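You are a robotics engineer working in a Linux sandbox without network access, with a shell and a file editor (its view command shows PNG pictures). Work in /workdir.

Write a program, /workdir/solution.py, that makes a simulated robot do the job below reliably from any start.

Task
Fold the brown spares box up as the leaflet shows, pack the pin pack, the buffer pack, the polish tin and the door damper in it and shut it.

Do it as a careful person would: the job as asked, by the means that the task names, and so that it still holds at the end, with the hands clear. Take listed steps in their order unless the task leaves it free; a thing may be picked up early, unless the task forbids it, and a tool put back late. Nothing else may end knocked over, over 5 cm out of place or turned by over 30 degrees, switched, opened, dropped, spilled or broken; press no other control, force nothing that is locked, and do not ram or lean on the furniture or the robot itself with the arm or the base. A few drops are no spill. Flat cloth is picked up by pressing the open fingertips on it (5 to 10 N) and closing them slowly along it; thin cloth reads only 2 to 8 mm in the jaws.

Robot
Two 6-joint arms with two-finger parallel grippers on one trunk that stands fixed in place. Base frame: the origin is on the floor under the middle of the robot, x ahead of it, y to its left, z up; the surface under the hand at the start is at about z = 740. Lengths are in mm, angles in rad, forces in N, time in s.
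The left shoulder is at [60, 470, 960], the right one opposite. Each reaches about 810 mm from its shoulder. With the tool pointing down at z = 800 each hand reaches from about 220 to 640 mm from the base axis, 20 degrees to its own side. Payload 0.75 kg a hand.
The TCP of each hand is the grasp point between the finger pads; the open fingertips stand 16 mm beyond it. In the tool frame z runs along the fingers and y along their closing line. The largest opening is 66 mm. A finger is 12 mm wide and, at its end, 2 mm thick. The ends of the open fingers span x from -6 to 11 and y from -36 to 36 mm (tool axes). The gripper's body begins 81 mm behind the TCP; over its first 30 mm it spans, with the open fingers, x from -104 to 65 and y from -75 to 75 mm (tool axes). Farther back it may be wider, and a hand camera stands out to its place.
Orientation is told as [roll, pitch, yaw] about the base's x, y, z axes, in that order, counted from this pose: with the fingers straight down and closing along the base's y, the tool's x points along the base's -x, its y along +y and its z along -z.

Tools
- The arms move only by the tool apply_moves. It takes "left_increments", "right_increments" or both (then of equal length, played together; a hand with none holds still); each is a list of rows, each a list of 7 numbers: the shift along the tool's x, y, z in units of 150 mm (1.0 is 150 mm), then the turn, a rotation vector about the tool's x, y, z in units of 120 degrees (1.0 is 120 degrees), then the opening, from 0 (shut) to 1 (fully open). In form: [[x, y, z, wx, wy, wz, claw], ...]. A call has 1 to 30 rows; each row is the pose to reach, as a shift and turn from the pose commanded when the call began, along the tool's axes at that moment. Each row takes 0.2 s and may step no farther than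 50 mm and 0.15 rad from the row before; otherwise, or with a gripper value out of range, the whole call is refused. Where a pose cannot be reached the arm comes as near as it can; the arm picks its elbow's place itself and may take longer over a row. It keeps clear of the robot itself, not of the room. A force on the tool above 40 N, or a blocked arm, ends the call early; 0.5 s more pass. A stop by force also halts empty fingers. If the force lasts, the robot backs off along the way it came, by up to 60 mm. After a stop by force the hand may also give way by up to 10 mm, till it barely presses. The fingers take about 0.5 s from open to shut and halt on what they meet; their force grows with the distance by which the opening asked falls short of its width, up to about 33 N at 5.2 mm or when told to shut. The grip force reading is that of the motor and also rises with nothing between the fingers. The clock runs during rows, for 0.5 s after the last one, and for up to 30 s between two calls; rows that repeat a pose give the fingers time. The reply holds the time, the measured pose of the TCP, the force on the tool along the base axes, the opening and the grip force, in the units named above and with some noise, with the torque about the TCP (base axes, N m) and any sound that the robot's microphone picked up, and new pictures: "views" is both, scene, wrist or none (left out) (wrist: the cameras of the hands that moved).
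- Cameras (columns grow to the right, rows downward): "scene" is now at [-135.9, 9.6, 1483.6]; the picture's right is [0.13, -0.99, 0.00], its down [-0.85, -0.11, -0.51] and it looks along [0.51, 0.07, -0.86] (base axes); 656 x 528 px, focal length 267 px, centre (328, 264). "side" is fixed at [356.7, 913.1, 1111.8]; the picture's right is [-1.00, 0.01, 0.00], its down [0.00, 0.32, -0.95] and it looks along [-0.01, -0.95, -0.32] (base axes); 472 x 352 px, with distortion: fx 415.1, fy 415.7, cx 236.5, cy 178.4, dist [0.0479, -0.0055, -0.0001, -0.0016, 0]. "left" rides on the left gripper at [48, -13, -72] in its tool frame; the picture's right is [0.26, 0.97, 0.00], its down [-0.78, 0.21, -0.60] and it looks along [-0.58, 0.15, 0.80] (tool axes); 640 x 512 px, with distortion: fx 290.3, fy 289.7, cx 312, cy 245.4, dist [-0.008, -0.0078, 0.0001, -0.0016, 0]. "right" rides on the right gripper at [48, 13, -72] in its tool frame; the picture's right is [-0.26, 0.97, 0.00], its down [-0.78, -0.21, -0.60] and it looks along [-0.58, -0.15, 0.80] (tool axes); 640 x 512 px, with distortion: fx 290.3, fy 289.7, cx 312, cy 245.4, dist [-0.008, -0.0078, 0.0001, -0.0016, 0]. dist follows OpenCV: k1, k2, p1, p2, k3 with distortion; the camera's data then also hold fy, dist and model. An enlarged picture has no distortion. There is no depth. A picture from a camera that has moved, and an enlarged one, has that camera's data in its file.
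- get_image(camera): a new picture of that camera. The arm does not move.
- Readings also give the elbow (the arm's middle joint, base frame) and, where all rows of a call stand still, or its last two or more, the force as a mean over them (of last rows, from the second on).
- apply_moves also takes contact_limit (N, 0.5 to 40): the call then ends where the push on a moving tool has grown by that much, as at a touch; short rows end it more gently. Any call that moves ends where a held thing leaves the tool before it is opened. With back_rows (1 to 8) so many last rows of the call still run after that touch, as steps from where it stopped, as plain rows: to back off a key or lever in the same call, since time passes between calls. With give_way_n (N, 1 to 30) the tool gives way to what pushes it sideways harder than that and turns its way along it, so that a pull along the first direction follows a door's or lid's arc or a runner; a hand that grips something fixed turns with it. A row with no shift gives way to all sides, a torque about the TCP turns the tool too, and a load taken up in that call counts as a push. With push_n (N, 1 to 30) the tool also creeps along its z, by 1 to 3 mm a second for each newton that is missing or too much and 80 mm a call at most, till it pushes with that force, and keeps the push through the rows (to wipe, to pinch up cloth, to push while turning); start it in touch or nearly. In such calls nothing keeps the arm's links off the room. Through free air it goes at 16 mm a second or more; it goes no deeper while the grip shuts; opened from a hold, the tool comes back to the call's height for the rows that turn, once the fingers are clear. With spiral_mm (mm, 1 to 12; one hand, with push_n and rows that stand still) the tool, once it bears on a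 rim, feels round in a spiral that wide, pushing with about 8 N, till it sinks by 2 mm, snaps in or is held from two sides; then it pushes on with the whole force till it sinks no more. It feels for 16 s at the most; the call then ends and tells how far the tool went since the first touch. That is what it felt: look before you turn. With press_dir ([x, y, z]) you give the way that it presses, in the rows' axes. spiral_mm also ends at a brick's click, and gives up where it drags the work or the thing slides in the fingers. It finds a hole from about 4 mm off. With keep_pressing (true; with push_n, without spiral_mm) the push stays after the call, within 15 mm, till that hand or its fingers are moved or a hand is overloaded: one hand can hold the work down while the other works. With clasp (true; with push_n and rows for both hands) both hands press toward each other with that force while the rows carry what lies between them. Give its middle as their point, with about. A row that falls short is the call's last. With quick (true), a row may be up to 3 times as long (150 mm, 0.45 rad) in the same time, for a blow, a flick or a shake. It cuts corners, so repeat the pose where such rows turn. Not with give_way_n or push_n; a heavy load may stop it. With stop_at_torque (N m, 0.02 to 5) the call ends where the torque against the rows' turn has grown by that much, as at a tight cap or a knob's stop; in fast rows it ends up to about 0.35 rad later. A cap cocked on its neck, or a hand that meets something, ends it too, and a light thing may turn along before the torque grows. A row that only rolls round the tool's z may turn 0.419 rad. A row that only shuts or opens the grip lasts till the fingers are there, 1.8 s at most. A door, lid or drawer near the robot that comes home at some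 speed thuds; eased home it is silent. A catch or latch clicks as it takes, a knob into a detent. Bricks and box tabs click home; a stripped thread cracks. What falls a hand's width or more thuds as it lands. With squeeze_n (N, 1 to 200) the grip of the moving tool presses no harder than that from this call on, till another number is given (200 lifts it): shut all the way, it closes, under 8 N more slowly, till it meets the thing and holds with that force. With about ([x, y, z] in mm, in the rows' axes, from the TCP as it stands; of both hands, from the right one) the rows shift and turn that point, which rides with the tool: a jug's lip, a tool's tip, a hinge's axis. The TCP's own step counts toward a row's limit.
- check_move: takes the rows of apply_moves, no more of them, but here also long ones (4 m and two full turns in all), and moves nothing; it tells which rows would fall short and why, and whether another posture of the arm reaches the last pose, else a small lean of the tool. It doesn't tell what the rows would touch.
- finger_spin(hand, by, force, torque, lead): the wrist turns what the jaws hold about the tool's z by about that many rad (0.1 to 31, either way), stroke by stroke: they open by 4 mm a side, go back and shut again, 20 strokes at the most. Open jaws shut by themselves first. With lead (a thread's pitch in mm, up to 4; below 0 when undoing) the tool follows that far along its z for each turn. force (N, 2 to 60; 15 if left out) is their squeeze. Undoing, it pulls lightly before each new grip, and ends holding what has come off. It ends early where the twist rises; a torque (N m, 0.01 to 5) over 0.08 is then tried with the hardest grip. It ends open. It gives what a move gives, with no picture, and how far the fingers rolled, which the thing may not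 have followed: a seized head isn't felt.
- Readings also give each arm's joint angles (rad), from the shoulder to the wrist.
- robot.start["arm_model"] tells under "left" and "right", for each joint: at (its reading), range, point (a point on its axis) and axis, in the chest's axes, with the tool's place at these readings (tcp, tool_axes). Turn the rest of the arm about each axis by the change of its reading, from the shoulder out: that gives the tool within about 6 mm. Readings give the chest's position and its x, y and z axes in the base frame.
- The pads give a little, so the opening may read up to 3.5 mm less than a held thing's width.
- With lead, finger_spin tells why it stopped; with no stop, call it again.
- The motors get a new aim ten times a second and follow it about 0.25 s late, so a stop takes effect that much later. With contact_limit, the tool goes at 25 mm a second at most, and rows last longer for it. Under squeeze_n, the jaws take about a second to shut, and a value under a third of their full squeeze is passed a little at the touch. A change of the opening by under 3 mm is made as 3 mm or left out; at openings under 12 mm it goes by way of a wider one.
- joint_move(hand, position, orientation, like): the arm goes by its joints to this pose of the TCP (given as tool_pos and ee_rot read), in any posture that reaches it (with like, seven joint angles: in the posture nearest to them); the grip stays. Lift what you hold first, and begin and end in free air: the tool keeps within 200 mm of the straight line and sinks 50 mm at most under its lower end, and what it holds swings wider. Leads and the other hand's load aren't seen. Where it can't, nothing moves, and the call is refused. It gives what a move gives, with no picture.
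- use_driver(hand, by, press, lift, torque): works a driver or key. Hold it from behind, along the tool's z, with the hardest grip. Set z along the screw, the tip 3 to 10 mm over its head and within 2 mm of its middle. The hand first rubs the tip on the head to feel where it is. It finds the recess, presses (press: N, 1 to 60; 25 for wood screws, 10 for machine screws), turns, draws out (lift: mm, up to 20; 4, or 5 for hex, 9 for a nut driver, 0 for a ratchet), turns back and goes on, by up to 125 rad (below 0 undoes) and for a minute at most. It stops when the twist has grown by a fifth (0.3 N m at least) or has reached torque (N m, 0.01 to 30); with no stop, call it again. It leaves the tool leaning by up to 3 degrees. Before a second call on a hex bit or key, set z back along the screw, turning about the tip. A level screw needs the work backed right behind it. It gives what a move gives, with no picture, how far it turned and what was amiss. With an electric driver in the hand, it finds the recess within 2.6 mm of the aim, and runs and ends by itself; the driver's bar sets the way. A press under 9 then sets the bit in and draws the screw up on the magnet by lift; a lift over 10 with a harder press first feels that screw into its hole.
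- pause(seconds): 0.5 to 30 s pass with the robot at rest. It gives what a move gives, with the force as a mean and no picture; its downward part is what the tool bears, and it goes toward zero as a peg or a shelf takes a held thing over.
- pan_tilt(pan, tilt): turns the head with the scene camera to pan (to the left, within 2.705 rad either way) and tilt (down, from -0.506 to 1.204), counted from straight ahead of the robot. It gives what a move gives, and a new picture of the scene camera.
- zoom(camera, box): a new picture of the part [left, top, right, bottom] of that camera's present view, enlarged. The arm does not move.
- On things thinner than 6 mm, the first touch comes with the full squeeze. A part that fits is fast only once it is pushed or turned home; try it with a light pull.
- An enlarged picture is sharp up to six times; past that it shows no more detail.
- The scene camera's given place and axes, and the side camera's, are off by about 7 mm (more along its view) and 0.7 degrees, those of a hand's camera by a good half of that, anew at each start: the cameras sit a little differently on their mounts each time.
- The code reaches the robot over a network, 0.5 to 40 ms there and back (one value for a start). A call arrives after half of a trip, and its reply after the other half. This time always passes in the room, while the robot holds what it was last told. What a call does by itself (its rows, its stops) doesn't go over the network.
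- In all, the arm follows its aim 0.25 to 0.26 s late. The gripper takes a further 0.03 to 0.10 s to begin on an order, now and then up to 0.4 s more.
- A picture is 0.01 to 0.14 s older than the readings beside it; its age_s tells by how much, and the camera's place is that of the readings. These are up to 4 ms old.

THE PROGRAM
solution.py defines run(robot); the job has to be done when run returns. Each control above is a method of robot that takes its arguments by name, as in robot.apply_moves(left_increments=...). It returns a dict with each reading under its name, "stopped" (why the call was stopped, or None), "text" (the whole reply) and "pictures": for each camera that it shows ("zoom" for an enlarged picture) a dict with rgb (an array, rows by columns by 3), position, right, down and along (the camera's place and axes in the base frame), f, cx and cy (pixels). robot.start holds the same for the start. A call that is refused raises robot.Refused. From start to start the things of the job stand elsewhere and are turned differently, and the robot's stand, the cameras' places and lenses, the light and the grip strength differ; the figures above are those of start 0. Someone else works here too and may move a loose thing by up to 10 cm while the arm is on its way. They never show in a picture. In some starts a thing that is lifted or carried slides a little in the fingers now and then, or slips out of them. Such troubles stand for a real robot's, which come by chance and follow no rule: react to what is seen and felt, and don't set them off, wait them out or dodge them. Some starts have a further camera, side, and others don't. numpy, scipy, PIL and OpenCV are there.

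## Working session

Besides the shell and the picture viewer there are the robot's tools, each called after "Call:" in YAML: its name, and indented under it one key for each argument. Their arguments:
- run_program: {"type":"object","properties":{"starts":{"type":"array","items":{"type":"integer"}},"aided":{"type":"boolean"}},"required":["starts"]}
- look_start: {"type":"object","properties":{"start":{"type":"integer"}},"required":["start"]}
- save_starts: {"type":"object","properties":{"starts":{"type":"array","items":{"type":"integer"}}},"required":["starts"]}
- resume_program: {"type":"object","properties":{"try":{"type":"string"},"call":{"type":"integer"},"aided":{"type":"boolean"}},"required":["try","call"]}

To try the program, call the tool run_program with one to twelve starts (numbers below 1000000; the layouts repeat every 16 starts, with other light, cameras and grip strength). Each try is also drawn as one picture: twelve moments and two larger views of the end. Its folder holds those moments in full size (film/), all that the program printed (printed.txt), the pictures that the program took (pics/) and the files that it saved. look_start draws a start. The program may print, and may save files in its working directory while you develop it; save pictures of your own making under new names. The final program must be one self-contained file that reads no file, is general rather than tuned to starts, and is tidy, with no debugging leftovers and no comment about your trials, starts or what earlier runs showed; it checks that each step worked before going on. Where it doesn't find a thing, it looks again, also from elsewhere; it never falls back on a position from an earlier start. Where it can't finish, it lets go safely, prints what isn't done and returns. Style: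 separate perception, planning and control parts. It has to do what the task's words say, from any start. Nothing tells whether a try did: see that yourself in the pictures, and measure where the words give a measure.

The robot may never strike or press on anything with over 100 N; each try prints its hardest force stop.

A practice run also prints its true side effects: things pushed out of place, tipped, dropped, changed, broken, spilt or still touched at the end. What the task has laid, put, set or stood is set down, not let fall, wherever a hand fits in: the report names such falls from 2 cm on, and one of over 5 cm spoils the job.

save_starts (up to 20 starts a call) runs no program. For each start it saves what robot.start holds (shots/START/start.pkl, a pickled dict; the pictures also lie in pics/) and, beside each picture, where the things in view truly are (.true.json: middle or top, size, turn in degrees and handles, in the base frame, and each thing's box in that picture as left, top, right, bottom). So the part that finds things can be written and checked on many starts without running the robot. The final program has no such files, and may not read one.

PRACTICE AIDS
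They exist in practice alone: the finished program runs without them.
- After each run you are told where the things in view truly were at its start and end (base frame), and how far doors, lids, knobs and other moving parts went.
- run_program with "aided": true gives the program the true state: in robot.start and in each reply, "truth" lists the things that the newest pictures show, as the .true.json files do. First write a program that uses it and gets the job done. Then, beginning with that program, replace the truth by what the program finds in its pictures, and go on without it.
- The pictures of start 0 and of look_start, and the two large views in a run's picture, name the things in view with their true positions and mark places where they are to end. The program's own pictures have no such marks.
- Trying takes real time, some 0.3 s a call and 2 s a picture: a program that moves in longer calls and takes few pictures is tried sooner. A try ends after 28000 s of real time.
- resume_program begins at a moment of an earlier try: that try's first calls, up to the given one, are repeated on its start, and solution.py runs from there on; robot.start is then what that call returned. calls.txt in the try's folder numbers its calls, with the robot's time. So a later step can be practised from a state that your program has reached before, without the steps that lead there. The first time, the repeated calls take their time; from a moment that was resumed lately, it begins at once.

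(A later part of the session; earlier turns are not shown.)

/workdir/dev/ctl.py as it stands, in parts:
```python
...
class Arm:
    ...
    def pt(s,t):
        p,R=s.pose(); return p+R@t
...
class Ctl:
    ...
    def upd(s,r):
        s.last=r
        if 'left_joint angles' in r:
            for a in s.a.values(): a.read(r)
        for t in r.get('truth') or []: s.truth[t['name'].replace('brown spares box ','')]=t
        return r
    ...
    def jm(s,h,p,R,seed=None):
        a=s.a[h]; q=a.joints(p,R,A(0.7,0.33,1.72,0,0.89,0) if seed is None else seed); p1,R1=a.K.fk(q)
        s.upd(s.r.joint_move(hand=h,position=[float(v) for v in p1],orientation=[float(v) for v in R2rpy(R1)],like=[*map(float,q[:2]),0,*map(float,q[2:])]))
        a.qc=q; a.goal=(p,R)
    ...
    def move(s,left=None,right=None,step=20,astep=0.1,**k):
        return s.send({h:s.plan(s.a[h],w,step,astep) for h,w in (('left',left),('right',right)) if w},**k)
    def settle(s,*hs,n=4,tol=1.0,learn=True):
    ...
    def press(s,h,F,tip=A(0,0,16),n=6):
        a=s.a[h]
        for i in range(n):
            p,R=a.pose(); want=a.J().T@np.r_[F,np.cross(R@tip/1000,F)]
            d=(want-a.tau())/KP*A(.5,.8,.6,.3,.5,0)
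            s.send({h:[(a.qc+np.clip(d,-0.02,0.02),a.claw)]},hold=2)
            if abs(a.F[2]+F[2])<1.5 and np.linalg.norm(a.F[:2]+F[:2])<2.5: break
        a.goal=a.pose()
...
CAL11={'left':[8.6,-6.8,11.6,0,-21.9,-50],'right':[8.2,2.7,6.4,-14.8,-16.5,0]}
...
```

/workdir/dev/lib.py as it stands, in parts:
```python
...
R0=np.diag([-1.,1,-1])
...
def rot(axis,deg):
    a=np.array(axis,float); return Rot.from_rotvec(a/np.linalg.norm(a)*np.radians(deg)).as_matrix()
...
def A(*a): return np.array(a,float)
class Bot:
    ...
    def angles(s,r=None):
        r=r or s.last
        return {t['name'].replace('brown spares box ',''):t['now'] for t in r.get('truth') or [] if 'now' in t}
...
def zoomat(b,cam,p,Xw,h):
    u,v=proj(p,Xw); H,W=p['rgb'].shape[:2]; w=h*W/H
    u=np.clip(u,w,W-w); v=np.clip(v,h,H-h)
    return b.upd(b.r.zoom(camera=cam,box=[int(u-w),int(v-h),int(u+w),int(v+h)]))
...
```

View /tmp/m.png

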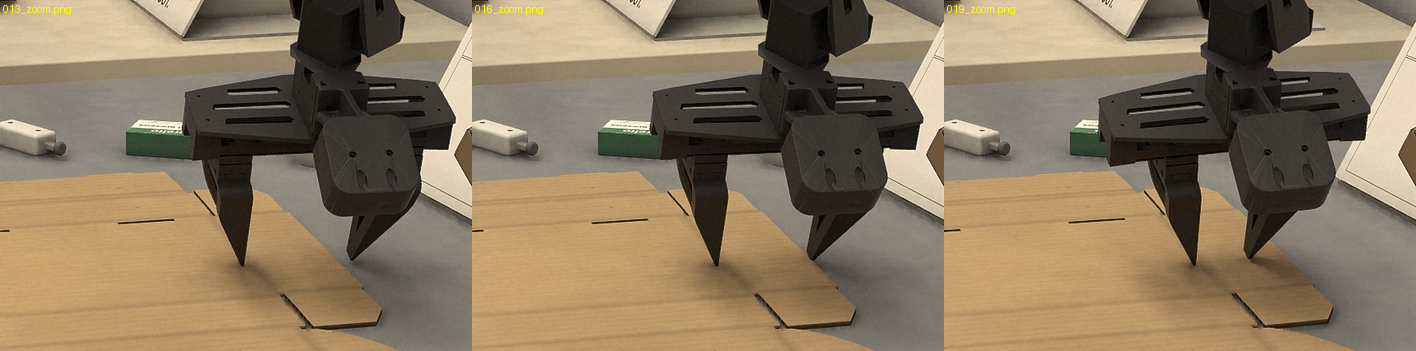

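```bash
cd /workdir; ls; ls dev runs; cat dev/lib.py dev/kin.py dev/ctl.py
```

```text
dev
pics
runs
shots
solution.py
start0
dev:
__pycache__
an1.py
an2.py
an3.py
an4.py
ctl.py
kin.py
lib.py
model.py
mont.py
p.sh
rect.py

runs:
002_start0
003_start0
004_start11
005_start11
006_start11
007_start11
007_start4
008_start11
009_start11
009_start4
010_start11
011_start11
012_start11
013_start11
import numpy as np, json, time, pickle
from scipy.spatial.transform import Rotation as Rot
np.set_printoptions(precision=1,suppress=True,linewidth=200)
R0=np.diag([-1.,1,-1])
def rpy2R(r): return Rot.from_euler('xyz',r).as_matrix()@R0
def R2rpy(R): return Rot.from_matrix(R@R0).as_euler('xyz')
def rot(axis,deg):
    a=np.array(axis,float); return Rot.from_rotvec(a/np.linalg.norm(a)*np.radians(deg)).as_matrix()
def rv(R): return Rot.from_matrix(R).as_rotvec()
X,Y,Z=np.eye(3)
def A(*a): return np.array(a,float)
class Bot:
    def __init__(s,robot):
        s.r=robot; s.last=robot.start; s.cmd={}; s.claw={}
        for h in ('left','right'):
            s.cmd[h]=s.pose(h); s.claw[h]=min(1,s.last[h+'_width']/66)
        s.truth={}; s.upd(robot.start)
    def upd(s,r):
        s.last=r
        for t in r.get('truth') or []: s.truth[t['name'].replace('brown spares box ','')]=t
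        return r
    def pose(s,h): return np.array(s.last[h+'_tool_pos']),rpy2R(s.last[h+'_ee_rot'])
    def force(s,h): return np.array(s.last[h+'_wrist_force'])
    def jm(s,h,p,R,**k):
        r=s.upd(s.r.joint_move(hand=h,position=[float(v) for v in p],orientation=[float(v) for v in R2rpy(R)],**k)); s.cmd[h]=(np.array(p,float),R); return r
    def rows(s,h,wps,step,astep):
        p,R=s.cmd[h]; c=s.claw[h]; out=[]
        for w in wps:
            p1=p if w[0] is None else np.array(w[0],float); R1=R if len(w)<2 or w[1] is None else w[1]; c1=c if len(w)<3 or w[2] is None else w[2]
            d=rv(R.T@R1); n=max(1,int(np.ceil(max(np.linalg.norm(p1-p)/step,np.linalg.norm(d)/astep))))
            for i in range(1,n+1): out.append((p+(p1-p)*i/n,R@Rot.from_rotvec(d*i/n).as_matrix(),c+(c1-c)*i/n))
            p,R,c=p1,R1,c1
        return out
    def move(s,step=30,astep=0.12,hold=0,left=None,right=None,**k):
        P={h:s.rows(h,w,step,astep) for h,w in (('left',left),('right',right)) if w}
        n=max(len(v) for v in P.values())+hold
        for v in P.values(): v+= [v[-1]]*(n-len(v))
        for i in range(0,n,30):
            a={}
            for h,v in P.items():
                p,R=s.cmd[h]
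                a[h+'_increments']=[[*map(float,R.T@(q-p)/150),*map(float,rv(R.T@Q)/np.radians(120)),float(np.clip(c,0,1))] for q,Q,c in v[i:i+30]]
            kk=dict(k)
            if i+30<n: kk.pop('views',None)
            r=s.upd(s.r.apply_moves(**a,**kk))
            for h,v in P.items():
                q,Q,c=v[min(n,i+30)-1]; s.cmd[h]=(q,Q); s.claw[h]=c
            if r['stopped']:
                print('STOPPED',r['stopped'])
                for h in P: s.cmd[h]=s.pose(h)
                break
        return r
    def show(s,h,tag=''):
        p,R=s.pose(h); q,Q=s.cmd[h]
        print(f"{tag} t={s.last['time']} {h} pos {p} err {p-q} rot err {np.degrees(rv(R@Q.T))} F {s.force(h)} w {s.last[h+'_width']} g {s.last[h+'_grip_force']}")
    def boxframe(s):
        b=s.truth['brown spares box']; c=np.array(b['centre']); c[2]=740
        return c,rot(Z,b['yaw'])
    def angles(s,r=None):
        r=r or s.last
        return {t['name'].replace('brown spares box ',''):t['now'] for t in r.get('truth') or [] if 'now' in t}
def proj(p,Xw):
    d=np.array(Xw)-p['position']; z=d@p['along']
    return p['cx']+p['f']*(d@p['right'])/z, p['cy']+p.get('fy',p['f'])*(d@p['down'])/z
def zoomat(b,cam,p,Xw,h):
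    u,v=proj(p,Xw); H,W=p['rgb'].shape[:2]; w=h*W/H
    u=np.clip(u,w,W-w); v=np.clip(v,h,H-h)
    return b.upd(b.r.zoom(camera=cam,box=[int(u-w),int(v-h),int(u+w),int(v+h)]))
def settle(b,goals,n=3,tol=1.5,**k):
    """goals {hand:(p,R)}; correct the command by the error of the reading"""
    for i in range(n):
        w={}
        for h,(p,R) in goals.items():
            q,Q=b.pose(h); e=p-q
            if np.linalg.norm(e)>tol: w[h]=[(b.cmd[h][0]+e,b.cmd[h][1])]
        if not w: break
        b.move(**w,**k)
def look(b,cam='side'):
    r=b.upd(b.r.get_image(camera=cam)); return b.angles(r)
import numpy as np
from scipy.spatial.transform import Rotation as Rot
def axrot(a,t):
    x,y,z=a; c,s=np.cos(t),np.sin(t); C=1-c
    return np.array([[c+x*x*C,x*y*C-z*s,x*z*C+y*s],[y*x*C+z*s,c+y*y*C,y*z*C-x*s],[z*x*C-y*s,z*y*C+x*s,c+z*z*C]])
def rv(R): return Rot.from_matrix(R).as_rotvec()
IDX=[0,1,3,4,5,6]
class Kin:
    def __init__(s,start,h):
        m=start['arm_model'][h]; C=np.array([0,0,960.])
        s.q0=np.array(m['at'])[IDX]; s.lim=np.array(m['range'])[IDX]
        s.P=np.array(m['point'])[IDX]+C; s.Ax=np.array(m['axis'])[IDX]; s.Ax/=np.linalg.norm(s.Ax,axis=1)[:,None]
        s.p0=np.array(m['tcp'])+C; s.R0=Rot.from_matrix(np.array(m['tool_axes']).T).as_matrix()
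    def fk(s,q,full=False):
        R=np.eye(3);t=np.zeros(3);P=[];Ax=[]
        for i in range(6):
            P.append(R@s.P[i]+t);Ax.append(R@s.Ax[i])
            Q=axrot(s.Ax[i],q[i]-s.q0[i]); t=t+R@(s.P[i]-Q@s.P[i]); R=R@Q
        p=R@s.p0+t
        if full:
            P=np.array(P);Ax=np.array(Ax)
            return p,R@s.R0,np.vstack([np.cross(Ax,p-P).T,Ax.T]),P
        return p,R@s.R0
    def ik(s,p,R,q):
        q=np.array(q,float)
        for i in range(60):
            a,Q,J,_=s.fk(q,True); e=np.r_[p-a,200*rv(R@Q.T)]; J=J*np.array([1,1,1,200,200,200])[:,None]
            if np.abs(e).max()<0.01: break
            d=np.linalg.solve(J.T@J+4*np.eye(6),J.T@e); q+=d*min(1,0.4/np.abs(d).max())
        return q,np.abs(e).max()
import numpy as np, pickle
from lib import *
from kin import *
class Arm:
    def __init__(s,start,h,dq=None):
        s.h=h; s.K=Kin(start,h); s.dq=np.zeros(6) if dq is None else np.array(dq)/1000
        s.read(start); s.qc=s.q.copy(); s.claw=min(66,start[h+'_width']); s.goal=s.pose()
    def read(s,r):
        h=s.h; q=np.array(r[h+'_joint angles'])[IDX]
        s.q=q; s.F=np.array(r[h+'_wrist_force']); s.w=r[h+'_width']; s.g=r[h+'_grip_force']
        s.M=np.array(r[h+'_moment'])
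    def band(s,q):
        p,R,J,P=s.K.fk(q,True); Ax=J[3:].T
        ms=[(1,(P[1]+P[2])/2,0.8),(2,(P[2]+P[3])/2,0.4),(3,(P[3]+P[4])/2,0.25),(4,P[5],0.1),(5,p+R@A(-15,0,-110),0.6)]
        g=[sum(Ax[j]@np.cross((c-P[j])/1000,[0,0,-9.81*w]) for k,c,w in ms if k>=j) for j in (1,2)]
        return A(-3,-9-5.7*g[0],-3-3.3*g[1],-2,-6,-5)/1000, A(3,-3,0,4,5,4)/1000
    @property
    def lo(s): return s.band(s.q)[0]
    @property
    def hi(s): return s.band(s.q)[1]
    def J(s):
        return s.K.fk(s.q+s.dq,True)[2]*A(1e-3,1e-3,1e-3,1,1,1)[:,None]
    def tau(s): return -s.J().T@np.r_[s.F,s.M]
    def pose(s): return s.K.fk(s.q+s.dq)
    def pt(s,t):
        p,R=s.pose(); return p+R@t
    def joints(s,p,R,seed=None):
        q,e=s.K.ik(p,R,(s.q if seed is None else seed)+s.dq)
        if e>1: print('IK fails',s.h,p,e)
        return q-s.dq
class Ctl:
    def __init__(s,robot,cal={}):
        s.r=robot; s.a={h:Arm(robot.start,h,cal.get(h)) for h in ('left','right')}; s.L=s.a['left']; s.R=s.a['right']
        s.truth={}; s.log=[]; s.upd(robot.start)
    def upd(s,r):
        s.last=r
        if 'left_joint angles' in r:
            for a in s.a.values(): a.read(r)
        for t in r.get('truth') or []: s.truth[t['name'].replace('brown spares box ','')]=t
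        return r
    angles=Bot.angles
    def jm(s,h,p,R,seed=None):
        a=s.a[h]; q=a.joints(p,R,A(0.7,0.33,1.72,0,0.89,0) if seed is None else seed); p1,R1=a.K.fk(q)
        s.upd(s.r.joint_move(hand=h,position=[float(v) for v in p1],orientation=[float(v) for v in R2rpy(R1)],like=[*map(float,q[:2]),0,*map(float,q[2:])]))
        a.qc=q; a.goal=(p,R)
    def plan(s,a,wps,step,astep,extra=None):
        p,R=a.goal; c=a.claw; rows=[]; qp=a.q.copy(); qc=a.qc.copy(); qd=qp
        for w in wps:
            p1=p if w[0] is None else np.array(w[0],float); R1=R if len(w)<2 or w[1] is None else w[1]; c1=c if len(w)<3 or w[2] is None else w[2]
            d=rv(R.T@R1); n=max(1,int(np.ceil(max(np.linalg.norm(p1-p)/step,np.linalg.norm(d)/astep))))
            for i in range(1,n+1):
                qd=a.joints(p+(p1-p)*i/n,R@Rot.from_rotvec(d*i/n).as_matrix(),qd)
                e=qd-qp; mv=np.abs(e)>A(1,1,1.5,3,3,4)/1000
                lo,hi=a.band(qd); new=np.where(mv,qd+np.where(e>0,hi,lo),qc)
                if mv[1] and abs(new[1]-qc[1]-e[1])>0.015:
                    pre=qc.copy(); pre[1]=new[1]-e[1]; rows.append((pre,rows[-1][1] if rows else c))
                qc=new; qp=np.where(mv,qd,qp); rows.append((qc,c+(c1-c)*i/n))
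            p,R,c=p1,R1,c1
        a.goal=(p,R)
        return rows
    def send(s,P,hold=0,**k):
        for h in P:
            a=s.a[h]; out=[]; q0,c0=a.qc,a.claw
            for q,c in P[h]:
                (p,R),(p1,R1)=a.K.fk(q0),a.K.fk(q); n=int(np.ceil(max(np.linalg.norm(p1-p)/46,np.linalg.norm(rv(R.T@R1))/0.14,1e-3)))
                out+=[(q0+(q-q0)*i/n,c0+(c-c0)*i/n) for i in range(1,n+1)]; q0,c0=q,c
            P[h]=out
        n=max(len(v) for v in P.values())+hold
        for v in P.values(): v+=[v[-1]]*(n-len(v))
        for i in range(0,n,30):
            arg={}
            for h,v in P.items():
                a=s.a[h]; p,R=a.K.fk(a.qc); rows=[]
                for q,c in v[i:i+30]:
                    p1,R1=a.K.fk(q); rows.append([*map(float,R.T@(p1-p)/150),*map(float,rv(R.T@R1)/np.radians(120)),float(np.clip(c/66,0,1))])
                arg[h+'_increments']=rows
            kk=dict(k)
            if i+30<n: kk.pop('views',None)
            q0={h:s.a[h].q for h in P}
            r=s.upd(s.r.apply_moves(**arg,**kk))
            for h,v in P.items():
                a=s.a[h]; a.qc,a.claw=v[min(n,i+30)-1]
                s.log.append((h,q0[h],a.q,a.qc,a.F,r[h+'_moment']))
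            if r['stopped']:
                print('STOPPED',r['stopped'])
                for h in P: a=s.a[h]; a.qc=a.q.copy(); a.goal=a.pose()
                break
        return r
    def move(s,left=None,right=None,step=20,astep=0.1,**k):
        return s.send({h:s.plan(s.a[h],w,step,astep) for h,w in (('left',left),('right',right)) if w},**k)
    def settle(s,*hs,n=4,tol=1.0,learn=True):
        for i in range(n):
            P={}
            for h in hs:
                a=s.a[h]; e=a.joints(*a.goal)-a.q
                if np.linalg.norm(a.pt(A(0,0,16))-a.goal[0]-a.goal[1]@A(0,0,16))<tol: continue
                mv=np.abs(e)>A(1,1,1.5,3,3,6)/1000; now=a.qc-a.q
                off=np.where(e>0,np.maximum(a.hi,now),np.minimum(a.lo,now))
                P[h]=[(np.where(mv,a.q+off+e,a.qc),a.claw)]
            if not P: break
            s.send(P)
    def press(s,h,F,tip=A(0,0,16),n=6):
        a=s.a[h]
        for i in range(n):
            p,R=a.pose(); want=a.J().T@np.r_[F,np.cross(R@tip/1000,F)]
            d=(want-a.tau())/KP*A(.5,.8,.6,.3,.5,0)
            s.send({h:[(a.qc+np.clip(d,-0.02,0.02),a.claw)]},hold=2)
            if abs(a.F[2]+F[2])<1.5 and np.linalg.norm(a.F[:2]+F[:2])<2.5: break
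        a.goal=a.pose()
    def show(s,h,tag=''):
        a=s.a[h]; p,R=a.pose(); q,Q=a.goal
        print(f"{tag} {h[0]} err {p-q} rot {np.degrees(rv(R@Q.T))} e {np.round(1000*(a.qc-a.q))} F {a.F} w {a.w}")
CAL11={'left':[8.6,-6.8,11.6,0,-21.9,-50],'right':[8.2,2.7,6.4,-14.8,-16.5,0]}
KP=A(150,165,150,15,37,10)
```

```bash
cd /workdir; cat dev/model.py; cat solution.py; cat dev/mont.py dev/p.sh
```

```text
import numpy as np, cv2
from kin import axrot, rv
from scipy.spatial.transform import Rotation as Rot
T=2.7
def mirror(pts): return [(-u,v) for u,v in pts]
def flip(pts): return [(u,-v) for u,v in pts]
EAR=[(99.6,78.6),(145.6,78.6),(145.6,118.3),(135.6,137.3),(99.6,137.3)]
SIDE=[(96.5,-78.6),(147.4,-78.6),(147.4,78.6),(96.5,78.6)]
WING=[(92.3,138.8),(99.8,140.4),(108.7,146),(117.8,155.8),(126.7,169.2),(135,186.2),(135,263),(92.3,279)]
def sym(pts): return pts+mirror(pts)[::-1]
PANELS={ # name: parent, hinge point, outward dir, polygon
 'base':(None,None,None,sym([(96.5,-81.5),(96.5,81.6)])),
 'right side':('base',(96.5,0),(1,0),SIDE),
 'left side':('base',(-96.5,0),(-1,0),mirror(SIDE)),
 'right back ear':('right side',(0,78.2),(0,1),EAR),
 'left back ear':('left side',(0,78.2),(0,1),mirror(EAR)),
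 'right front ear':('right side',(0,-78.2),(0,-1),flip(EAR)),
 'left front ear':('left side',(0,-78.2),(0,-1),flip(mirror(EAR))),
 'front wall':('base',(0,-81.5),(0,-1),sym([(97.5,-132.6),(97.5,-81.5)])),
 'wall top':('front wall',(0,-132.6),(0,-1),sym([(93.5,-139.2),(93.5,-132.6)])),
 'inner wall':('wall top',(0,-139.2),(0,-1),sym([(35.5,-188.5),(37.5,-191.5),(68.5,-191.5),(70.5,-188.5),(90.5,-188.5),(93.5,-139.2)])),
 'back wall':('base',(0,81.6),(0,1),sym([(96.3,81.6),(96.3,132.6)])),
 'lid':('back wall',(0,132.6),(0,1),sym([(92.3,132.6),(92.3,285.4)])),
 'right lid wing':('lid',(92.3,0),(1,0),WING),
 'left lid wing':('lid',(-92.3,0),(-1,0),mirror(WING)),
 'lid flap':('lid',(0,285.4),(0,1),sym([(87.5,285.4),(76,328)])),
}
SLOT=[(35,-77.5),(71,-77.5),(71,-73),(35,-73)]
def flat_mask(s=4):
    m=np.zeros((int(560*s),int(320*s)),np.uint8)
    f=lambda P:np.round(((np.array(P)+[160,210])*s-0.5)*16).astype(np.int32)
    for n,(_,_,_,P) in PANELS.items(): cv2.fillPoly(m,[f(P)],255,shift=4)
    for P in (SLOT,mirror(SLOT)): cv2.fillPoly(m,[f(P)],0,shift=4)
    return m
def flat_samples(step=4):
    m=flat_mask(); out=[]
    polys=[(n,P,1) for n,(_,_,_,P) in PANELS.items()]+[('slotr',SLOT,-1),('slotl',mirror(SLOT),-1)]
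    for n,P,sg in polys:
        P=np.array(P,float); area=np.sum(P[:,0]*np.roll(P[:,1],-1)-P[:,1]*np.roll(P[:,0],-1))
        for k,(a,b) in enumerate(zip(P,np.roll(P,-1,0))):
            L=np.linalg.norm(b-a); t=(b-a)/L; nn=np.array([t[1],-t[0]])*np.sign(area)*sg
            if L<6: continue
            for d in np.linspace(2.5,L-2.5,max(1,int(L/step))):
                p=a+t*d
                free=0
                for o in (1,2,3,4,6,9,14,20,30,45):
                    q=((p+nn*o+[160,210])*4).astype(int)
                    if 0<=q[0]<m.shape[1] and 0<=q[1]<m.shape[0] and m[q[1],q[0]]: break
                    free=o
                if free>=1: out.append((*p,*nn,free,n,k))
    return np.array([o[:5] for o in out],float),[o[5:] for o in out]
def project(cam,Pc):
    x=Pc[...,0]/Pc[...,2];y=Pc[...,1]/Pc[...,2]
    d=cam.get('dist')
    if d is not None:
        r2=np.minimum(x*x+y*y,3); k=1+d[0]*r2+d[1]*r2*r2
        x,y=x*k+2*d[2]*x*y+d[3]*(r2+2*x*x), y*k+d[2]*(r2+2*y*y)+2*d[3]*x*y
    return np.stack([cam['cx']+cam['f']*x,cam['cy']+cam.get('fy',cam['f'])*y],-1)
def campose(cam): return Rot.from_matrix(np.array([cam['right'],cam['down'],cam['along']]).T).as_matrix(),np.array(cam['position'])
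def sample(img,q):
    q=(q-0.5).astype(np.float32)
    return cv2.remap(img,q[...,0],q[...,1],cv2.INTER_LINEAR,borderMode=cv2.BORDER_CONSTANT,borderValue=np.nan)
def feature(cam):
    im=cv2.GaussianBlur(cam['rgb'].astype(np.float32),(0,0),0.7)
    f=im[...,0]-im[...,2]
    dark=(im.max(2)<60).astype(np.uint8)
    dark=cv2.dilate(cv2.morphologyEx(dark,cv2.MORPH_OPEN,np.ones((11,11),np.uint8)),np.ones((9,9),np.uint8))
    f[dark>0]=np.nan
    return f
S,SN=flat_samples()
def fit_flat(cam,R,t,ranges=(40,30,20,12,8,5,4,3,3)):
    """R,t: box frame -> camera frame"""
    f=feature(cam); P=np.c_[S[:,:2],np.full(len(S),T)]; N=np.c_[S[:,2:4],np.zeros(len(S))]
    for rg in ranges:
        Pc=P@R.T+t; q=project(cam,Pc); tn=project(cam,(P+np.c_[-N[:,1],N[:,0],N[:,2]])@R.T+t)-q; nn=project(cam,(P+N)@R.T+t)-q
        n=np.c_[tn[:,1],-tn[:,0]]/np.linalg.norm(tn,axis=1)[:,None]; sc=np.sum(n*nn,1); n*=np.sign(sc)[:,None]
        o=np.arange(-rg-2,rg+2.01,0.5); prof=sample(f,q[:,None]+n[:,None]*o[None,:,None])
        g=np.nan_to_num(prof[:,:-4]-prof[:,4:]); oo=o[2:-2]
        k=np.argmax(g[:,1:-1]*(1-0.3*np.abs(oo[1:-1])/rg),1)+1; i=np.arange(len(k)); a,b,c=g[i,k-1],g[i,k],g[i,k+1]
        d=oo[k]+0.25*np.clip((a-c)/np.minimum(a-2*b+c,-1e-3),-2,2)
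        ok=(b>14)&(Pc[:,2]>30)&(S[:,4]*np.abs(sc)>(rg if rg>8 else 4))&(a>0)&(c>0)
        tgt=np.sum(q*n,1)+d
        for it in range(4):
            Pc=P@R.T+t; q=project(cam,Pc); r=tgt-np.sum(q*n,1)
            Jp=np.stack([np.sum((project(cam,Pc+e*0.01)-q)*n,1)*100 for e in np.eye(3)],1)
            c0=np.array([0,0,100.]); J=np.c_[Jp,np.cross(Pc-c0,Jp)]
            w=ok/(1+(r/(rg/4))**2)**(1 if it==0 else 2)
            H=J.T@(J*w[:,None]); x=np.linalg.solve(H+np.diag([1,1,1,1e4,1e4,1e4])*rg*0.02,J.T@(w*r))
            Q=Rot.from_rotvec(x[3:]).as_matrix(); R=Q@R; t=Q@(t-c0)+c0+x[:3]
    good=ok&(np.abs(r)<1.5)
    return R,t,dict(r=r/np.abs(sc),good=good,ok=ok,q=q,H=H,rms=np.sqrt(np.mean(r[good]**2)),sc=sc)
import sys; sys.path.insert(0,'/workdir/dev')
from ctl import *
def run(robot):
    b=Ctl(robot,CAL11)
    c,B=A(358.9,10.4,740),rot(Z,178.4)
    W=lambda u,v,z: c+B@A(u,v,z)
    U,V=B[:,0],B[:,1]
    b.jm('left',A(350,400,950),R0)
    RR=rot(V,-1)@rot(U,-20)@rot(Z,-91.6)@R0
    sy=1 if (RR@Y)@U>0 else -1   # inner finger
    tin=lambda w: A(-3,sy*w/2,16); tout=lambda w: A(-3,-sy*w/2,16)
    print('inner-outer',RR@(tin(66)-tout(66)))
    pr=lambda z: W(-152+66,30,z)-RR@tin(66)
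    b.jm('right',pr(100),RR)
    b.move(right=[(pr(12),)]); b.settle('right'); b.move(right=[(pr(1),)],step=4)
    b.press('right',A(0,0,-18),tip=tin(66))
    p=b.upd(robot.get_image(camera='side'))['pictures']['side']
    def ang(tag=''):
        zoomat(b,'side',p,W(-100,0,40),40); w=b.R.w
        print(tag,'side',b.angles().get('left side'),'in',B.T@(b.R.pt(tin(w))-c),'out',B.T@(b.R.pt(tout(w))-c),b.R.F,np.round(1000*(b.R.qc-b.R.q)),w,b.R.g,b.truth['brown spares box']['centre'][:2])
    ang()
    b.send({'right':[(b.R.qc,0)]},hold=6,squeeze_n=6); ang('shut')
    a=b.R; piv=a.pt(tin(a.w))+U*3; R1=a.pose()[1]; q0=a.q.copy()
    sg=1 if (rot(V,5)@(-U))[2]>0 else -1
    for ph in (4,8,12,18,24,30,36,42):
        R=rot(V,sg*ph)@R1; q1=a.joints(piv-R@tin(a.w),R)
        b.send({'right':[(a.qc+q1-q0,0)]}); q0=q1
        if abs(a.F[2]-16)>4: b.press('right',A(0,0,-16),tip=tin(a.w),n=1)
        ang(ph)
    b.send({'right':[(a.qc,66)]},hold=3); ang('open')
    a.goal=a.pose(); b.move(right=[(a.goal[0]+Z*10-U*10,),(a.goal[0]+Z*80-U*30,)]); ang('away')
    b.upd(robot.pause(seconds=10)); ang('later')
import sys
from PIL import Image, ImageDraw
import os
def mont(files,cols=3,out='/tmp/m.png',w=None):
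    ims=[Image.open(f).convert('RGB') for f in files]
    if w: ims=[im.resize((w,int(im.height*w/im.width)),Image.LANCZOS) for im in ims]
    W=max(i.width for i in ims);H=max(i.height for i in ims)
    rows=(len(ims)+cols-1)//cols
    M=Image.new('RGB',(W*min(cols,len(ims)),H*rows))
    for k,(im,f) in enumerate(zip(ims,files)):
        ImageDraw.Draw(im).text((3,3),os.path.basename(f),fill=(255,255,0))
        M.paste(im,((k%cols)*W,(k//cols)*H))
    M.save(out)
if __name__=='__main__':
    cols=int(sys.argv[1]); w=int(sys.argv[2]) or None
    mont(sys.argv[3:],cols,w=w)
#!/bin/bash
# print last run
d=$(ls -d /workdir/runs/* | sort -V | tail -1); echo $d; cut -c1-${1:-260} $d/printed.txt; ls $d/pics | grep png | grep -v ^000 | sed 's/.png//' | tr '\n' ' '
```

View /workdir/start0/pics/000_scene.png

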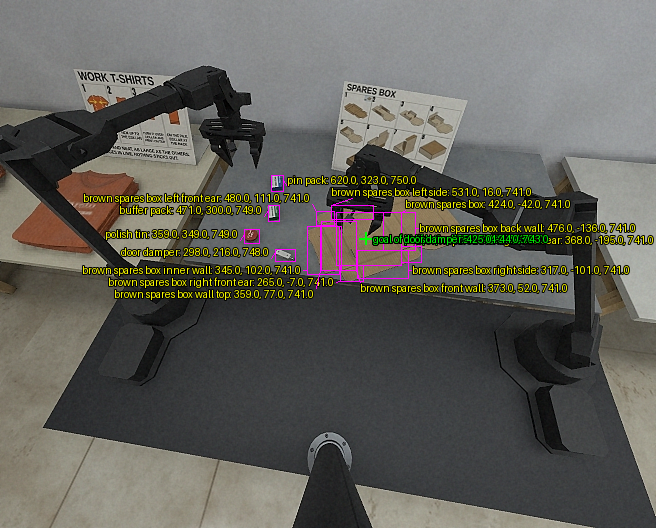

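```bash
cd /workdir; cat runs/013_start11/printed.txt | cut -c1-220; echo; cat runs/005_start11/printed.txt | cut -c1-250 | tail -22; echo; cat runs/008_start11/printed.txt | cut -c1-250 | tail -22; ls runs/002_start0/pics runs/003_start0/pics | grep png | tr '\n' ' '
```

```text
inner-outer [-66.    1.8   1.2]
 side 0.0 in [-88.4  29.5  -0.8] out [-154.4   30.2   -1.6] [ 1.1  1.6 19.4] [ -1.  22.  17. -15.  -5. -16.] 66.0 0.0 [359.0, 10.0]
shut side 0.2 in [-90.5  29.4  -0.4] out [-147.7   29.5   -1.3] [-0.7 -0.3 20.4] [ -4.  23.  17. -14. -12. -14.] 57.2 6.6 [360.0, 10.0]
4 side 1.1 in [-94.1  28.5  -0.1] out [-126.4   28.2    1.4] [-4.5 -0.9 14.3] [ -8.  10.   6. -10.  -4.  -8.] 32.3 2.0 [363.0, 11.0]
8 side 1.1 in [-94.2  30.    0.4] out [-116.1   30.     3. ] [ 3.1  4.  14.2] [  4.   3.  20. -14.  -2.  -2.] 22.0 0.1 [363.0, 10.0]
12 side 1.1 in [-95.3  29.3   0.5] out [-99.8  29.2   1.4] [-0.6  1.7 14.9] [ -1.   8.   6. -14.  13.   7.] 4.6 0.1 [365.0, 10.0]
18 side 1.1 in [-95.   31.8   0.2] out [-95.   31.8   0.2] [ 1.2 -0.5 10.1] [ 5.  9.  0.  2.  2. -3.] 0.0 25.6 [364.0, 9.0]
24 side 1.1 in [-94.5  30.4   1.5] out [-94.5  30.4   1.5] [ 1.  -0.1 14.1] [ 8.  7. 11. -9. -6.  9.] 0.0 25.5 [364.0, 9.0]
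30 side 1.1 in [-94.3  30.8   1.2] out [-94.3  30.8   1.2] [ 0.6 -0.8 14.3] [ 10.   7.  11. -16.  -6.  13.] 0.0 25.5 [364.0, 9.0]
36 side 1.1 in [-94.3  31.    0.9] out [-94.3  31.    0.9] [ 1.3  1.2 12. ] [  39.   10.   52. -462.    0.  455.] 0.0 25.1 [364.0, 9.0]
42 side 1.1 in [-93.1  30.5   0.7] out [-93.1  30.5   0.7] [ 6.4  6.1 14.4] [  63.   42.   98. -826.   76.  818.] 0.0 25.9 [364.0, 9.0]
open side 1.1 in [-80.5  33.    1.7] out [-133.8   33.5   34.7] [ 9.2 -0.4 22.8] [  86.   70.  101. -838.   78.  828.] 62.7 0.0 [352.0, 8.0]
away side 1.1 in [-134.4   30.8   82.2] out [-196.    32.3  106.1] [-2.9 -1.9 -1.6] [  80. -173.  270. -355. -252.  303.] 66.0 0.1 [350.0, 9.0]
later side 1.1 in [-136.    30.1   86.4] out [-197.5   31.3  110.3] [-1.1 -0.5 -0.9] [  84. -170.  277. -370. -256.  322.] 66.0 0.1 [350.0, 9.0]

 t=3.7 right pos [484.  -25.5 874.5] err [-2.7 -1.2 -5.8] rot err [-0.7  0.2  0.6] F [-2.7 -1.3  1.5] w 66.0 g 0.0
 t=7.3 left pos [360.8  82.5 772.4] err [-4.6  3.3 -5.4] rot err [ 0.7  0.6 -0.1] F [-3.3  3.   1. ] w 66.0 g 0.0
 t=7.3 right pos [487.6 -23.8 780.5] err [-3.1 -1.7 -8.4] rot err [-0.4  0.4  0.3] F [-7.2 -6.   2.1] w 66.0 g 0.0
 t=9.0 left pos [363.3  80.2 758.9] err [-2.1  1.   7.1] rot err [ 0.   0.4 -0.1] F [-5.1  7.9 16.9] w 66.0 g 0.0
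 t=9.0 right pos [487.7 -24.7 760.7] err [-3.  -2.6 -5.2] rot err [-0.6  0.5  0.1] F [-3.9 -3.5  3. ] w 66.0 g 0.1
4 t=10.0 right pos [488.1 -24.5 760.3] err [ 1.4 -2.6 -5.6] rot err [-0.2  0.1 -0.1] F [6.5 3.4 9.1] w 65.8 g 0.0
7 t=10.9 right pos [487.8 -24.7 760.2] err [ 4.1 -2.9 -5.7] rot err [ 0.1 -0.3  0. ] F [10.7  7.9  6. ] w 66.0 g 0.2
10 t=11.8 right pos [486.4 -25.4 760. ] err [ 5.7 -3.7 -5.9] rot err [ 0.1 -0.4 -0.1] F [12.1  8.2  6.2] w 66.0 g 0.3
13 t=12.7 right pos [484.2 -26.3 759.9] err [ 6.5 -4.7 -6. ] rot err [-0.  -0.5 -0.3] F [12.4  7.4  6.6] w 66.0 g 0.0
16 t=13.6 right pos [482.2 -27.1 759.9] err [ 7.5 -5.6 -6. ] rot err [-0.2 -0.4 -0.3] F [11.8  7.2  6.1] w 66.0 g 0.2
19 t=14.5 right pos [480.1 -27.8 760. ] err [ 8.4 -6.4 -5.9] rot err [-0.3 -0.4 -0.4] F [12.1  5.5  6.4] w 66.0 g 0.0
22 t=15.4 right pos [477.4 -28.5 760. ] err [ 8.7 -7.2 -5.9] rot err [-0.3 -0.5 -0.6] F [12.3  6.5  5.8] w 66.0 g 0.0
25 t=16.3 right pos [476.4 -28.8 759.9] err [10.7 -7.6 -6. ] rot err [-0.3 -0.5 -0.6] F [13.5  6.3  5.6] w 66.0 g 0.3
{'left side': -0.0, 'front wall': 0.0, 'wall top': -0.0, 'left back ear': 0.0, 'inner wall': -0.0, 'right front ear': 0.0, 'left front ear': 0.0, 'back wall': 0.0, 'right side': 0.0, 'left lid wing': 0.0}
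10 t=17.6 right pos [474.8 -31.3 760.3] err [  9.9 -10.1 -14.5] rot err [-0.8 -0.2 -0.9] F [10.9  2.2  1.4] w 66.0 g 0.1
{'left side': 0.0, 'front wall': 0.0, 'wall top': -0.0, 'left back ear': 0.0, 'inner wall': -0.0, 'right front ear': 0.0, 'left front ear': 0.0, 'back wall': -0.0, 'right side': 0.0, 'left lid wing': 0.0}
20 t=18.9 right pos [472.3 -35.3 760.5] err [  9.7 -14.2 -22.9] rot err [-1.5  0.3 -1.2] F [13.8  2.9 -1.1] w 66.0 g 0.0
{'left side': 0.0, 'front wall': 0.0, 'wall top': -0.0, 'left back ear': 0.0, 'inner wall': -0.0, 'right front ear': 0.0, 'left front ear': 0.0, 'back wall': -0.0, 'right side': 0.0, 'left lid wing': 0.0}
30 t=20.2 right pos [469.3 -39.5 761.5] err [ 10.4 -18.5 -29.9] rot err [-2.3  0.9 -1.6] F [13.5  1.6 -3.6] w 66.0 g 0.1
{'left side': 1.0, 'front wall': 0.0, 'wall top': -0.0, 'left back ear': 0.0, 'inner wall': -0.0, 'right front ear': 0.0, 'left front ear': 0.0, 'back wall': -0.0, 'right side': 0.0, 'left lid wing': 0.0}
45 t=21.8 right pos [464.1 -45.  769.5] err [ 13.3 -24.3 -32.5] rot err [-2.9  1.3 -2.1] F [16.5  1.  -2.4] w 66.0 g 0.1
{'front wall': 0.0, 'left side': 9.5, 'wall top': -0.0, 'left back ear': 0.0, 'inner wall': -0.0, 'right front ear': 0.0, 'left front ear': 0.0, 'back wall': -0.0, 'right side': 0.0, 'left lid wing': 0.0}

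 l err [-1.4 -0.9 -0.8] rot [ 0.1 -0.2 -0.4] e [-1. -4.  4.  8. -4. -4.] F [ 1.  -0.1  2.4] w 66.0
 r err [-0.2 -1.4 -4.3] rot [-0.4  0.3  0.3] e [ -2. -14.  13.   7. -13.  -3.] F [1.1 1.3 1. ] w 66.0
 l err [ 0.1  1.4 -1.5] rot [0.3 0.3 0.2] e [-2. -6.  6.  9.  1. -1.] F [ 1.1 -1.   2.3] w 66.0
 r err [-0.5 -0.4  0.2] rot [-0.   0.1  0. ] e [ -3. -67.  23.   4. -17.  -5.] F [ 8.4  6.8 -2.2] w 66.0
 l err [ 3.5 -7.6 19.4] rot [-1.6 -0.9 -0.2] e [  1.  33.  -3.  -1. -17.  -5.] F [-6.7 10.5 24.5] w 66.0
 r err [ 3.3 -2.2 -0.7] rot [ 0.1 -0.3 -0.2] e [  2.  -3. -12.   7.   1.  -3.] F [1.8 0.3 2. ] w 66.0
 side 0.0 tip [-151.2   26.1   -2.3] [12.8  4.9 -3. ] [ 17. -47.   6.  11.   2.  -2.] [364.0, 0.0, 741.0] 178.0
10 side 3.8 tip [-149.    29.8    0.3] [14.8  4.5 -2.9] [ 20. -55.   6.  17.   8.  -3.] [363.0, -1.0, 741.0] 177.0
20 side 8.9 tip [-148.4   32.     5.6] [13.   2.  -4.8] [ 25. -59.   9.  17.   4.  -4.] [362.0, -2.0, 741.0] 176.0
30 side 0.1 tip [-131.6   20.2   13.1] [ 5.9  5.8 -2.8] [  1. -57.   3.   2.   4.   1.] [361.0, -3.0, 741.0] 176.0
45 side 0.1 tip [-125.3   21.9   22.1] [ 6.8  7.2 -1.6] [  2. -60.   8.  -3. -12.   1.] [361.0, -3.0, 741.0] 176.0
60 side 0.1 tip [-116.6   22.1   29.7] [ 6.3  5.9 -2.4] [  2. -56.   3.  -1.  -7.   0.] [361.0, -3.0, 741.0] 176.0
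off side 0.1 tip [-126.1   23.4   47. ] [-5.4 -6.1  0.1] [ -1. -10. -18.  -4.   5.   3.] [361.0, -3.0, 741.0] 176.0
000_left.png 000_right.png 000_scene.png 000_side.png 003_scene.png 004_zoom.png 005_zoom.png 006_zoom.png 007_zoom.png 008_zoom.png 009_zoom.png 000_left.png 000_right.png 000_scene.png 000_side.png 003_side.png 004_zoom.png 007_zoom.png 008_left.png 009_zoom.png 011_zoom.png 012_scene.png 013_zoom.png 014_zoom.png 015_zoom.png 016_zoom.png 017_zoom.png 
```

```bash
cd /workdir; cat > solution.py <<'EOF'
import sys; sys.path.insert(0,'/workdir/dev')
from ctl import *
def run(robot):
    b=Ctl(robot,CAL11)
    c,B=A(358.9,10.4,740),rot(Z,178.4)
    W=lambda u,v,z: c+B@A(u,v,z)
    U,V=B[:,0],B[:,1]
    sc=robot.start['pictures']['scene']
    RR=rot(U,-12)@rot(Z,-1.6)@R0
    sy=1 if (RR@Y)@V>0 else -1
    tout=lambda w: A(2,sy*w/2,16)
    print('outer-inner',RR@(tout(66)-A(2,-sy*33,16)), RR@Z)
    if (RR@tout(66))[2]>(RR@A(2,-sy*33,16))[2]: RR=rot(U,12)@rot(Z,-1.6)@R0
    pr=lambda v,z: W(0,v,z)-RR@tout(66)
    b.jm('right',pr(334,100),RR)
    RL=rot(Z,-60)@rot(Y,-20)@R0
    pl=lambda z: W(0,-40,z)-RL@A(0,0,16)
    b.jm('left',pl(100),RL)
    b.move(right=[(pr(334,12),)],left=[(pl(14),)]); b.settle('right','left'); b.move(right=[(pr(334,0),)],left=[(pl(3),)],step=4)
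    b.press('left',A(0,0,-15)); b.press('right',A(0,0,-3),tip=tout(66),n=3)
    a=b.R
    def ang(tag=''):
        zoomat(b,'scene',sc,W(0,250,30),45); g=b.angles()
        print(tag,[g.get(k) for k in ('back wall','lid','lid flap')],'out',B.T@(a.pt(tout(a.w))-c),a.F,np.round(1000*(a.qc-a.q)),b.truth['brown spares box']['centre'][:2])
    ang()
    z0=(B.T@(a.pt(tout(66))-c))[2]
    a.goal=(pr(334,z0),RR)
    b.move(right=[(pr(328-12,z0),)],step=5); ang('in')
    for th in (2,5,10,20,30,40):
        t=np.radians(th); b.move(right=[(pr(110+206*np.cos(t),z0+206*np.sin(t)),)],step=10); ang(th)
    b.move(right=[(a.goal[0]+V*40+Z*10,)]); ang('away')
    b.upd(robot.pause(seconds=10)); ang('later')
EOF
```

```text
(no output)
```

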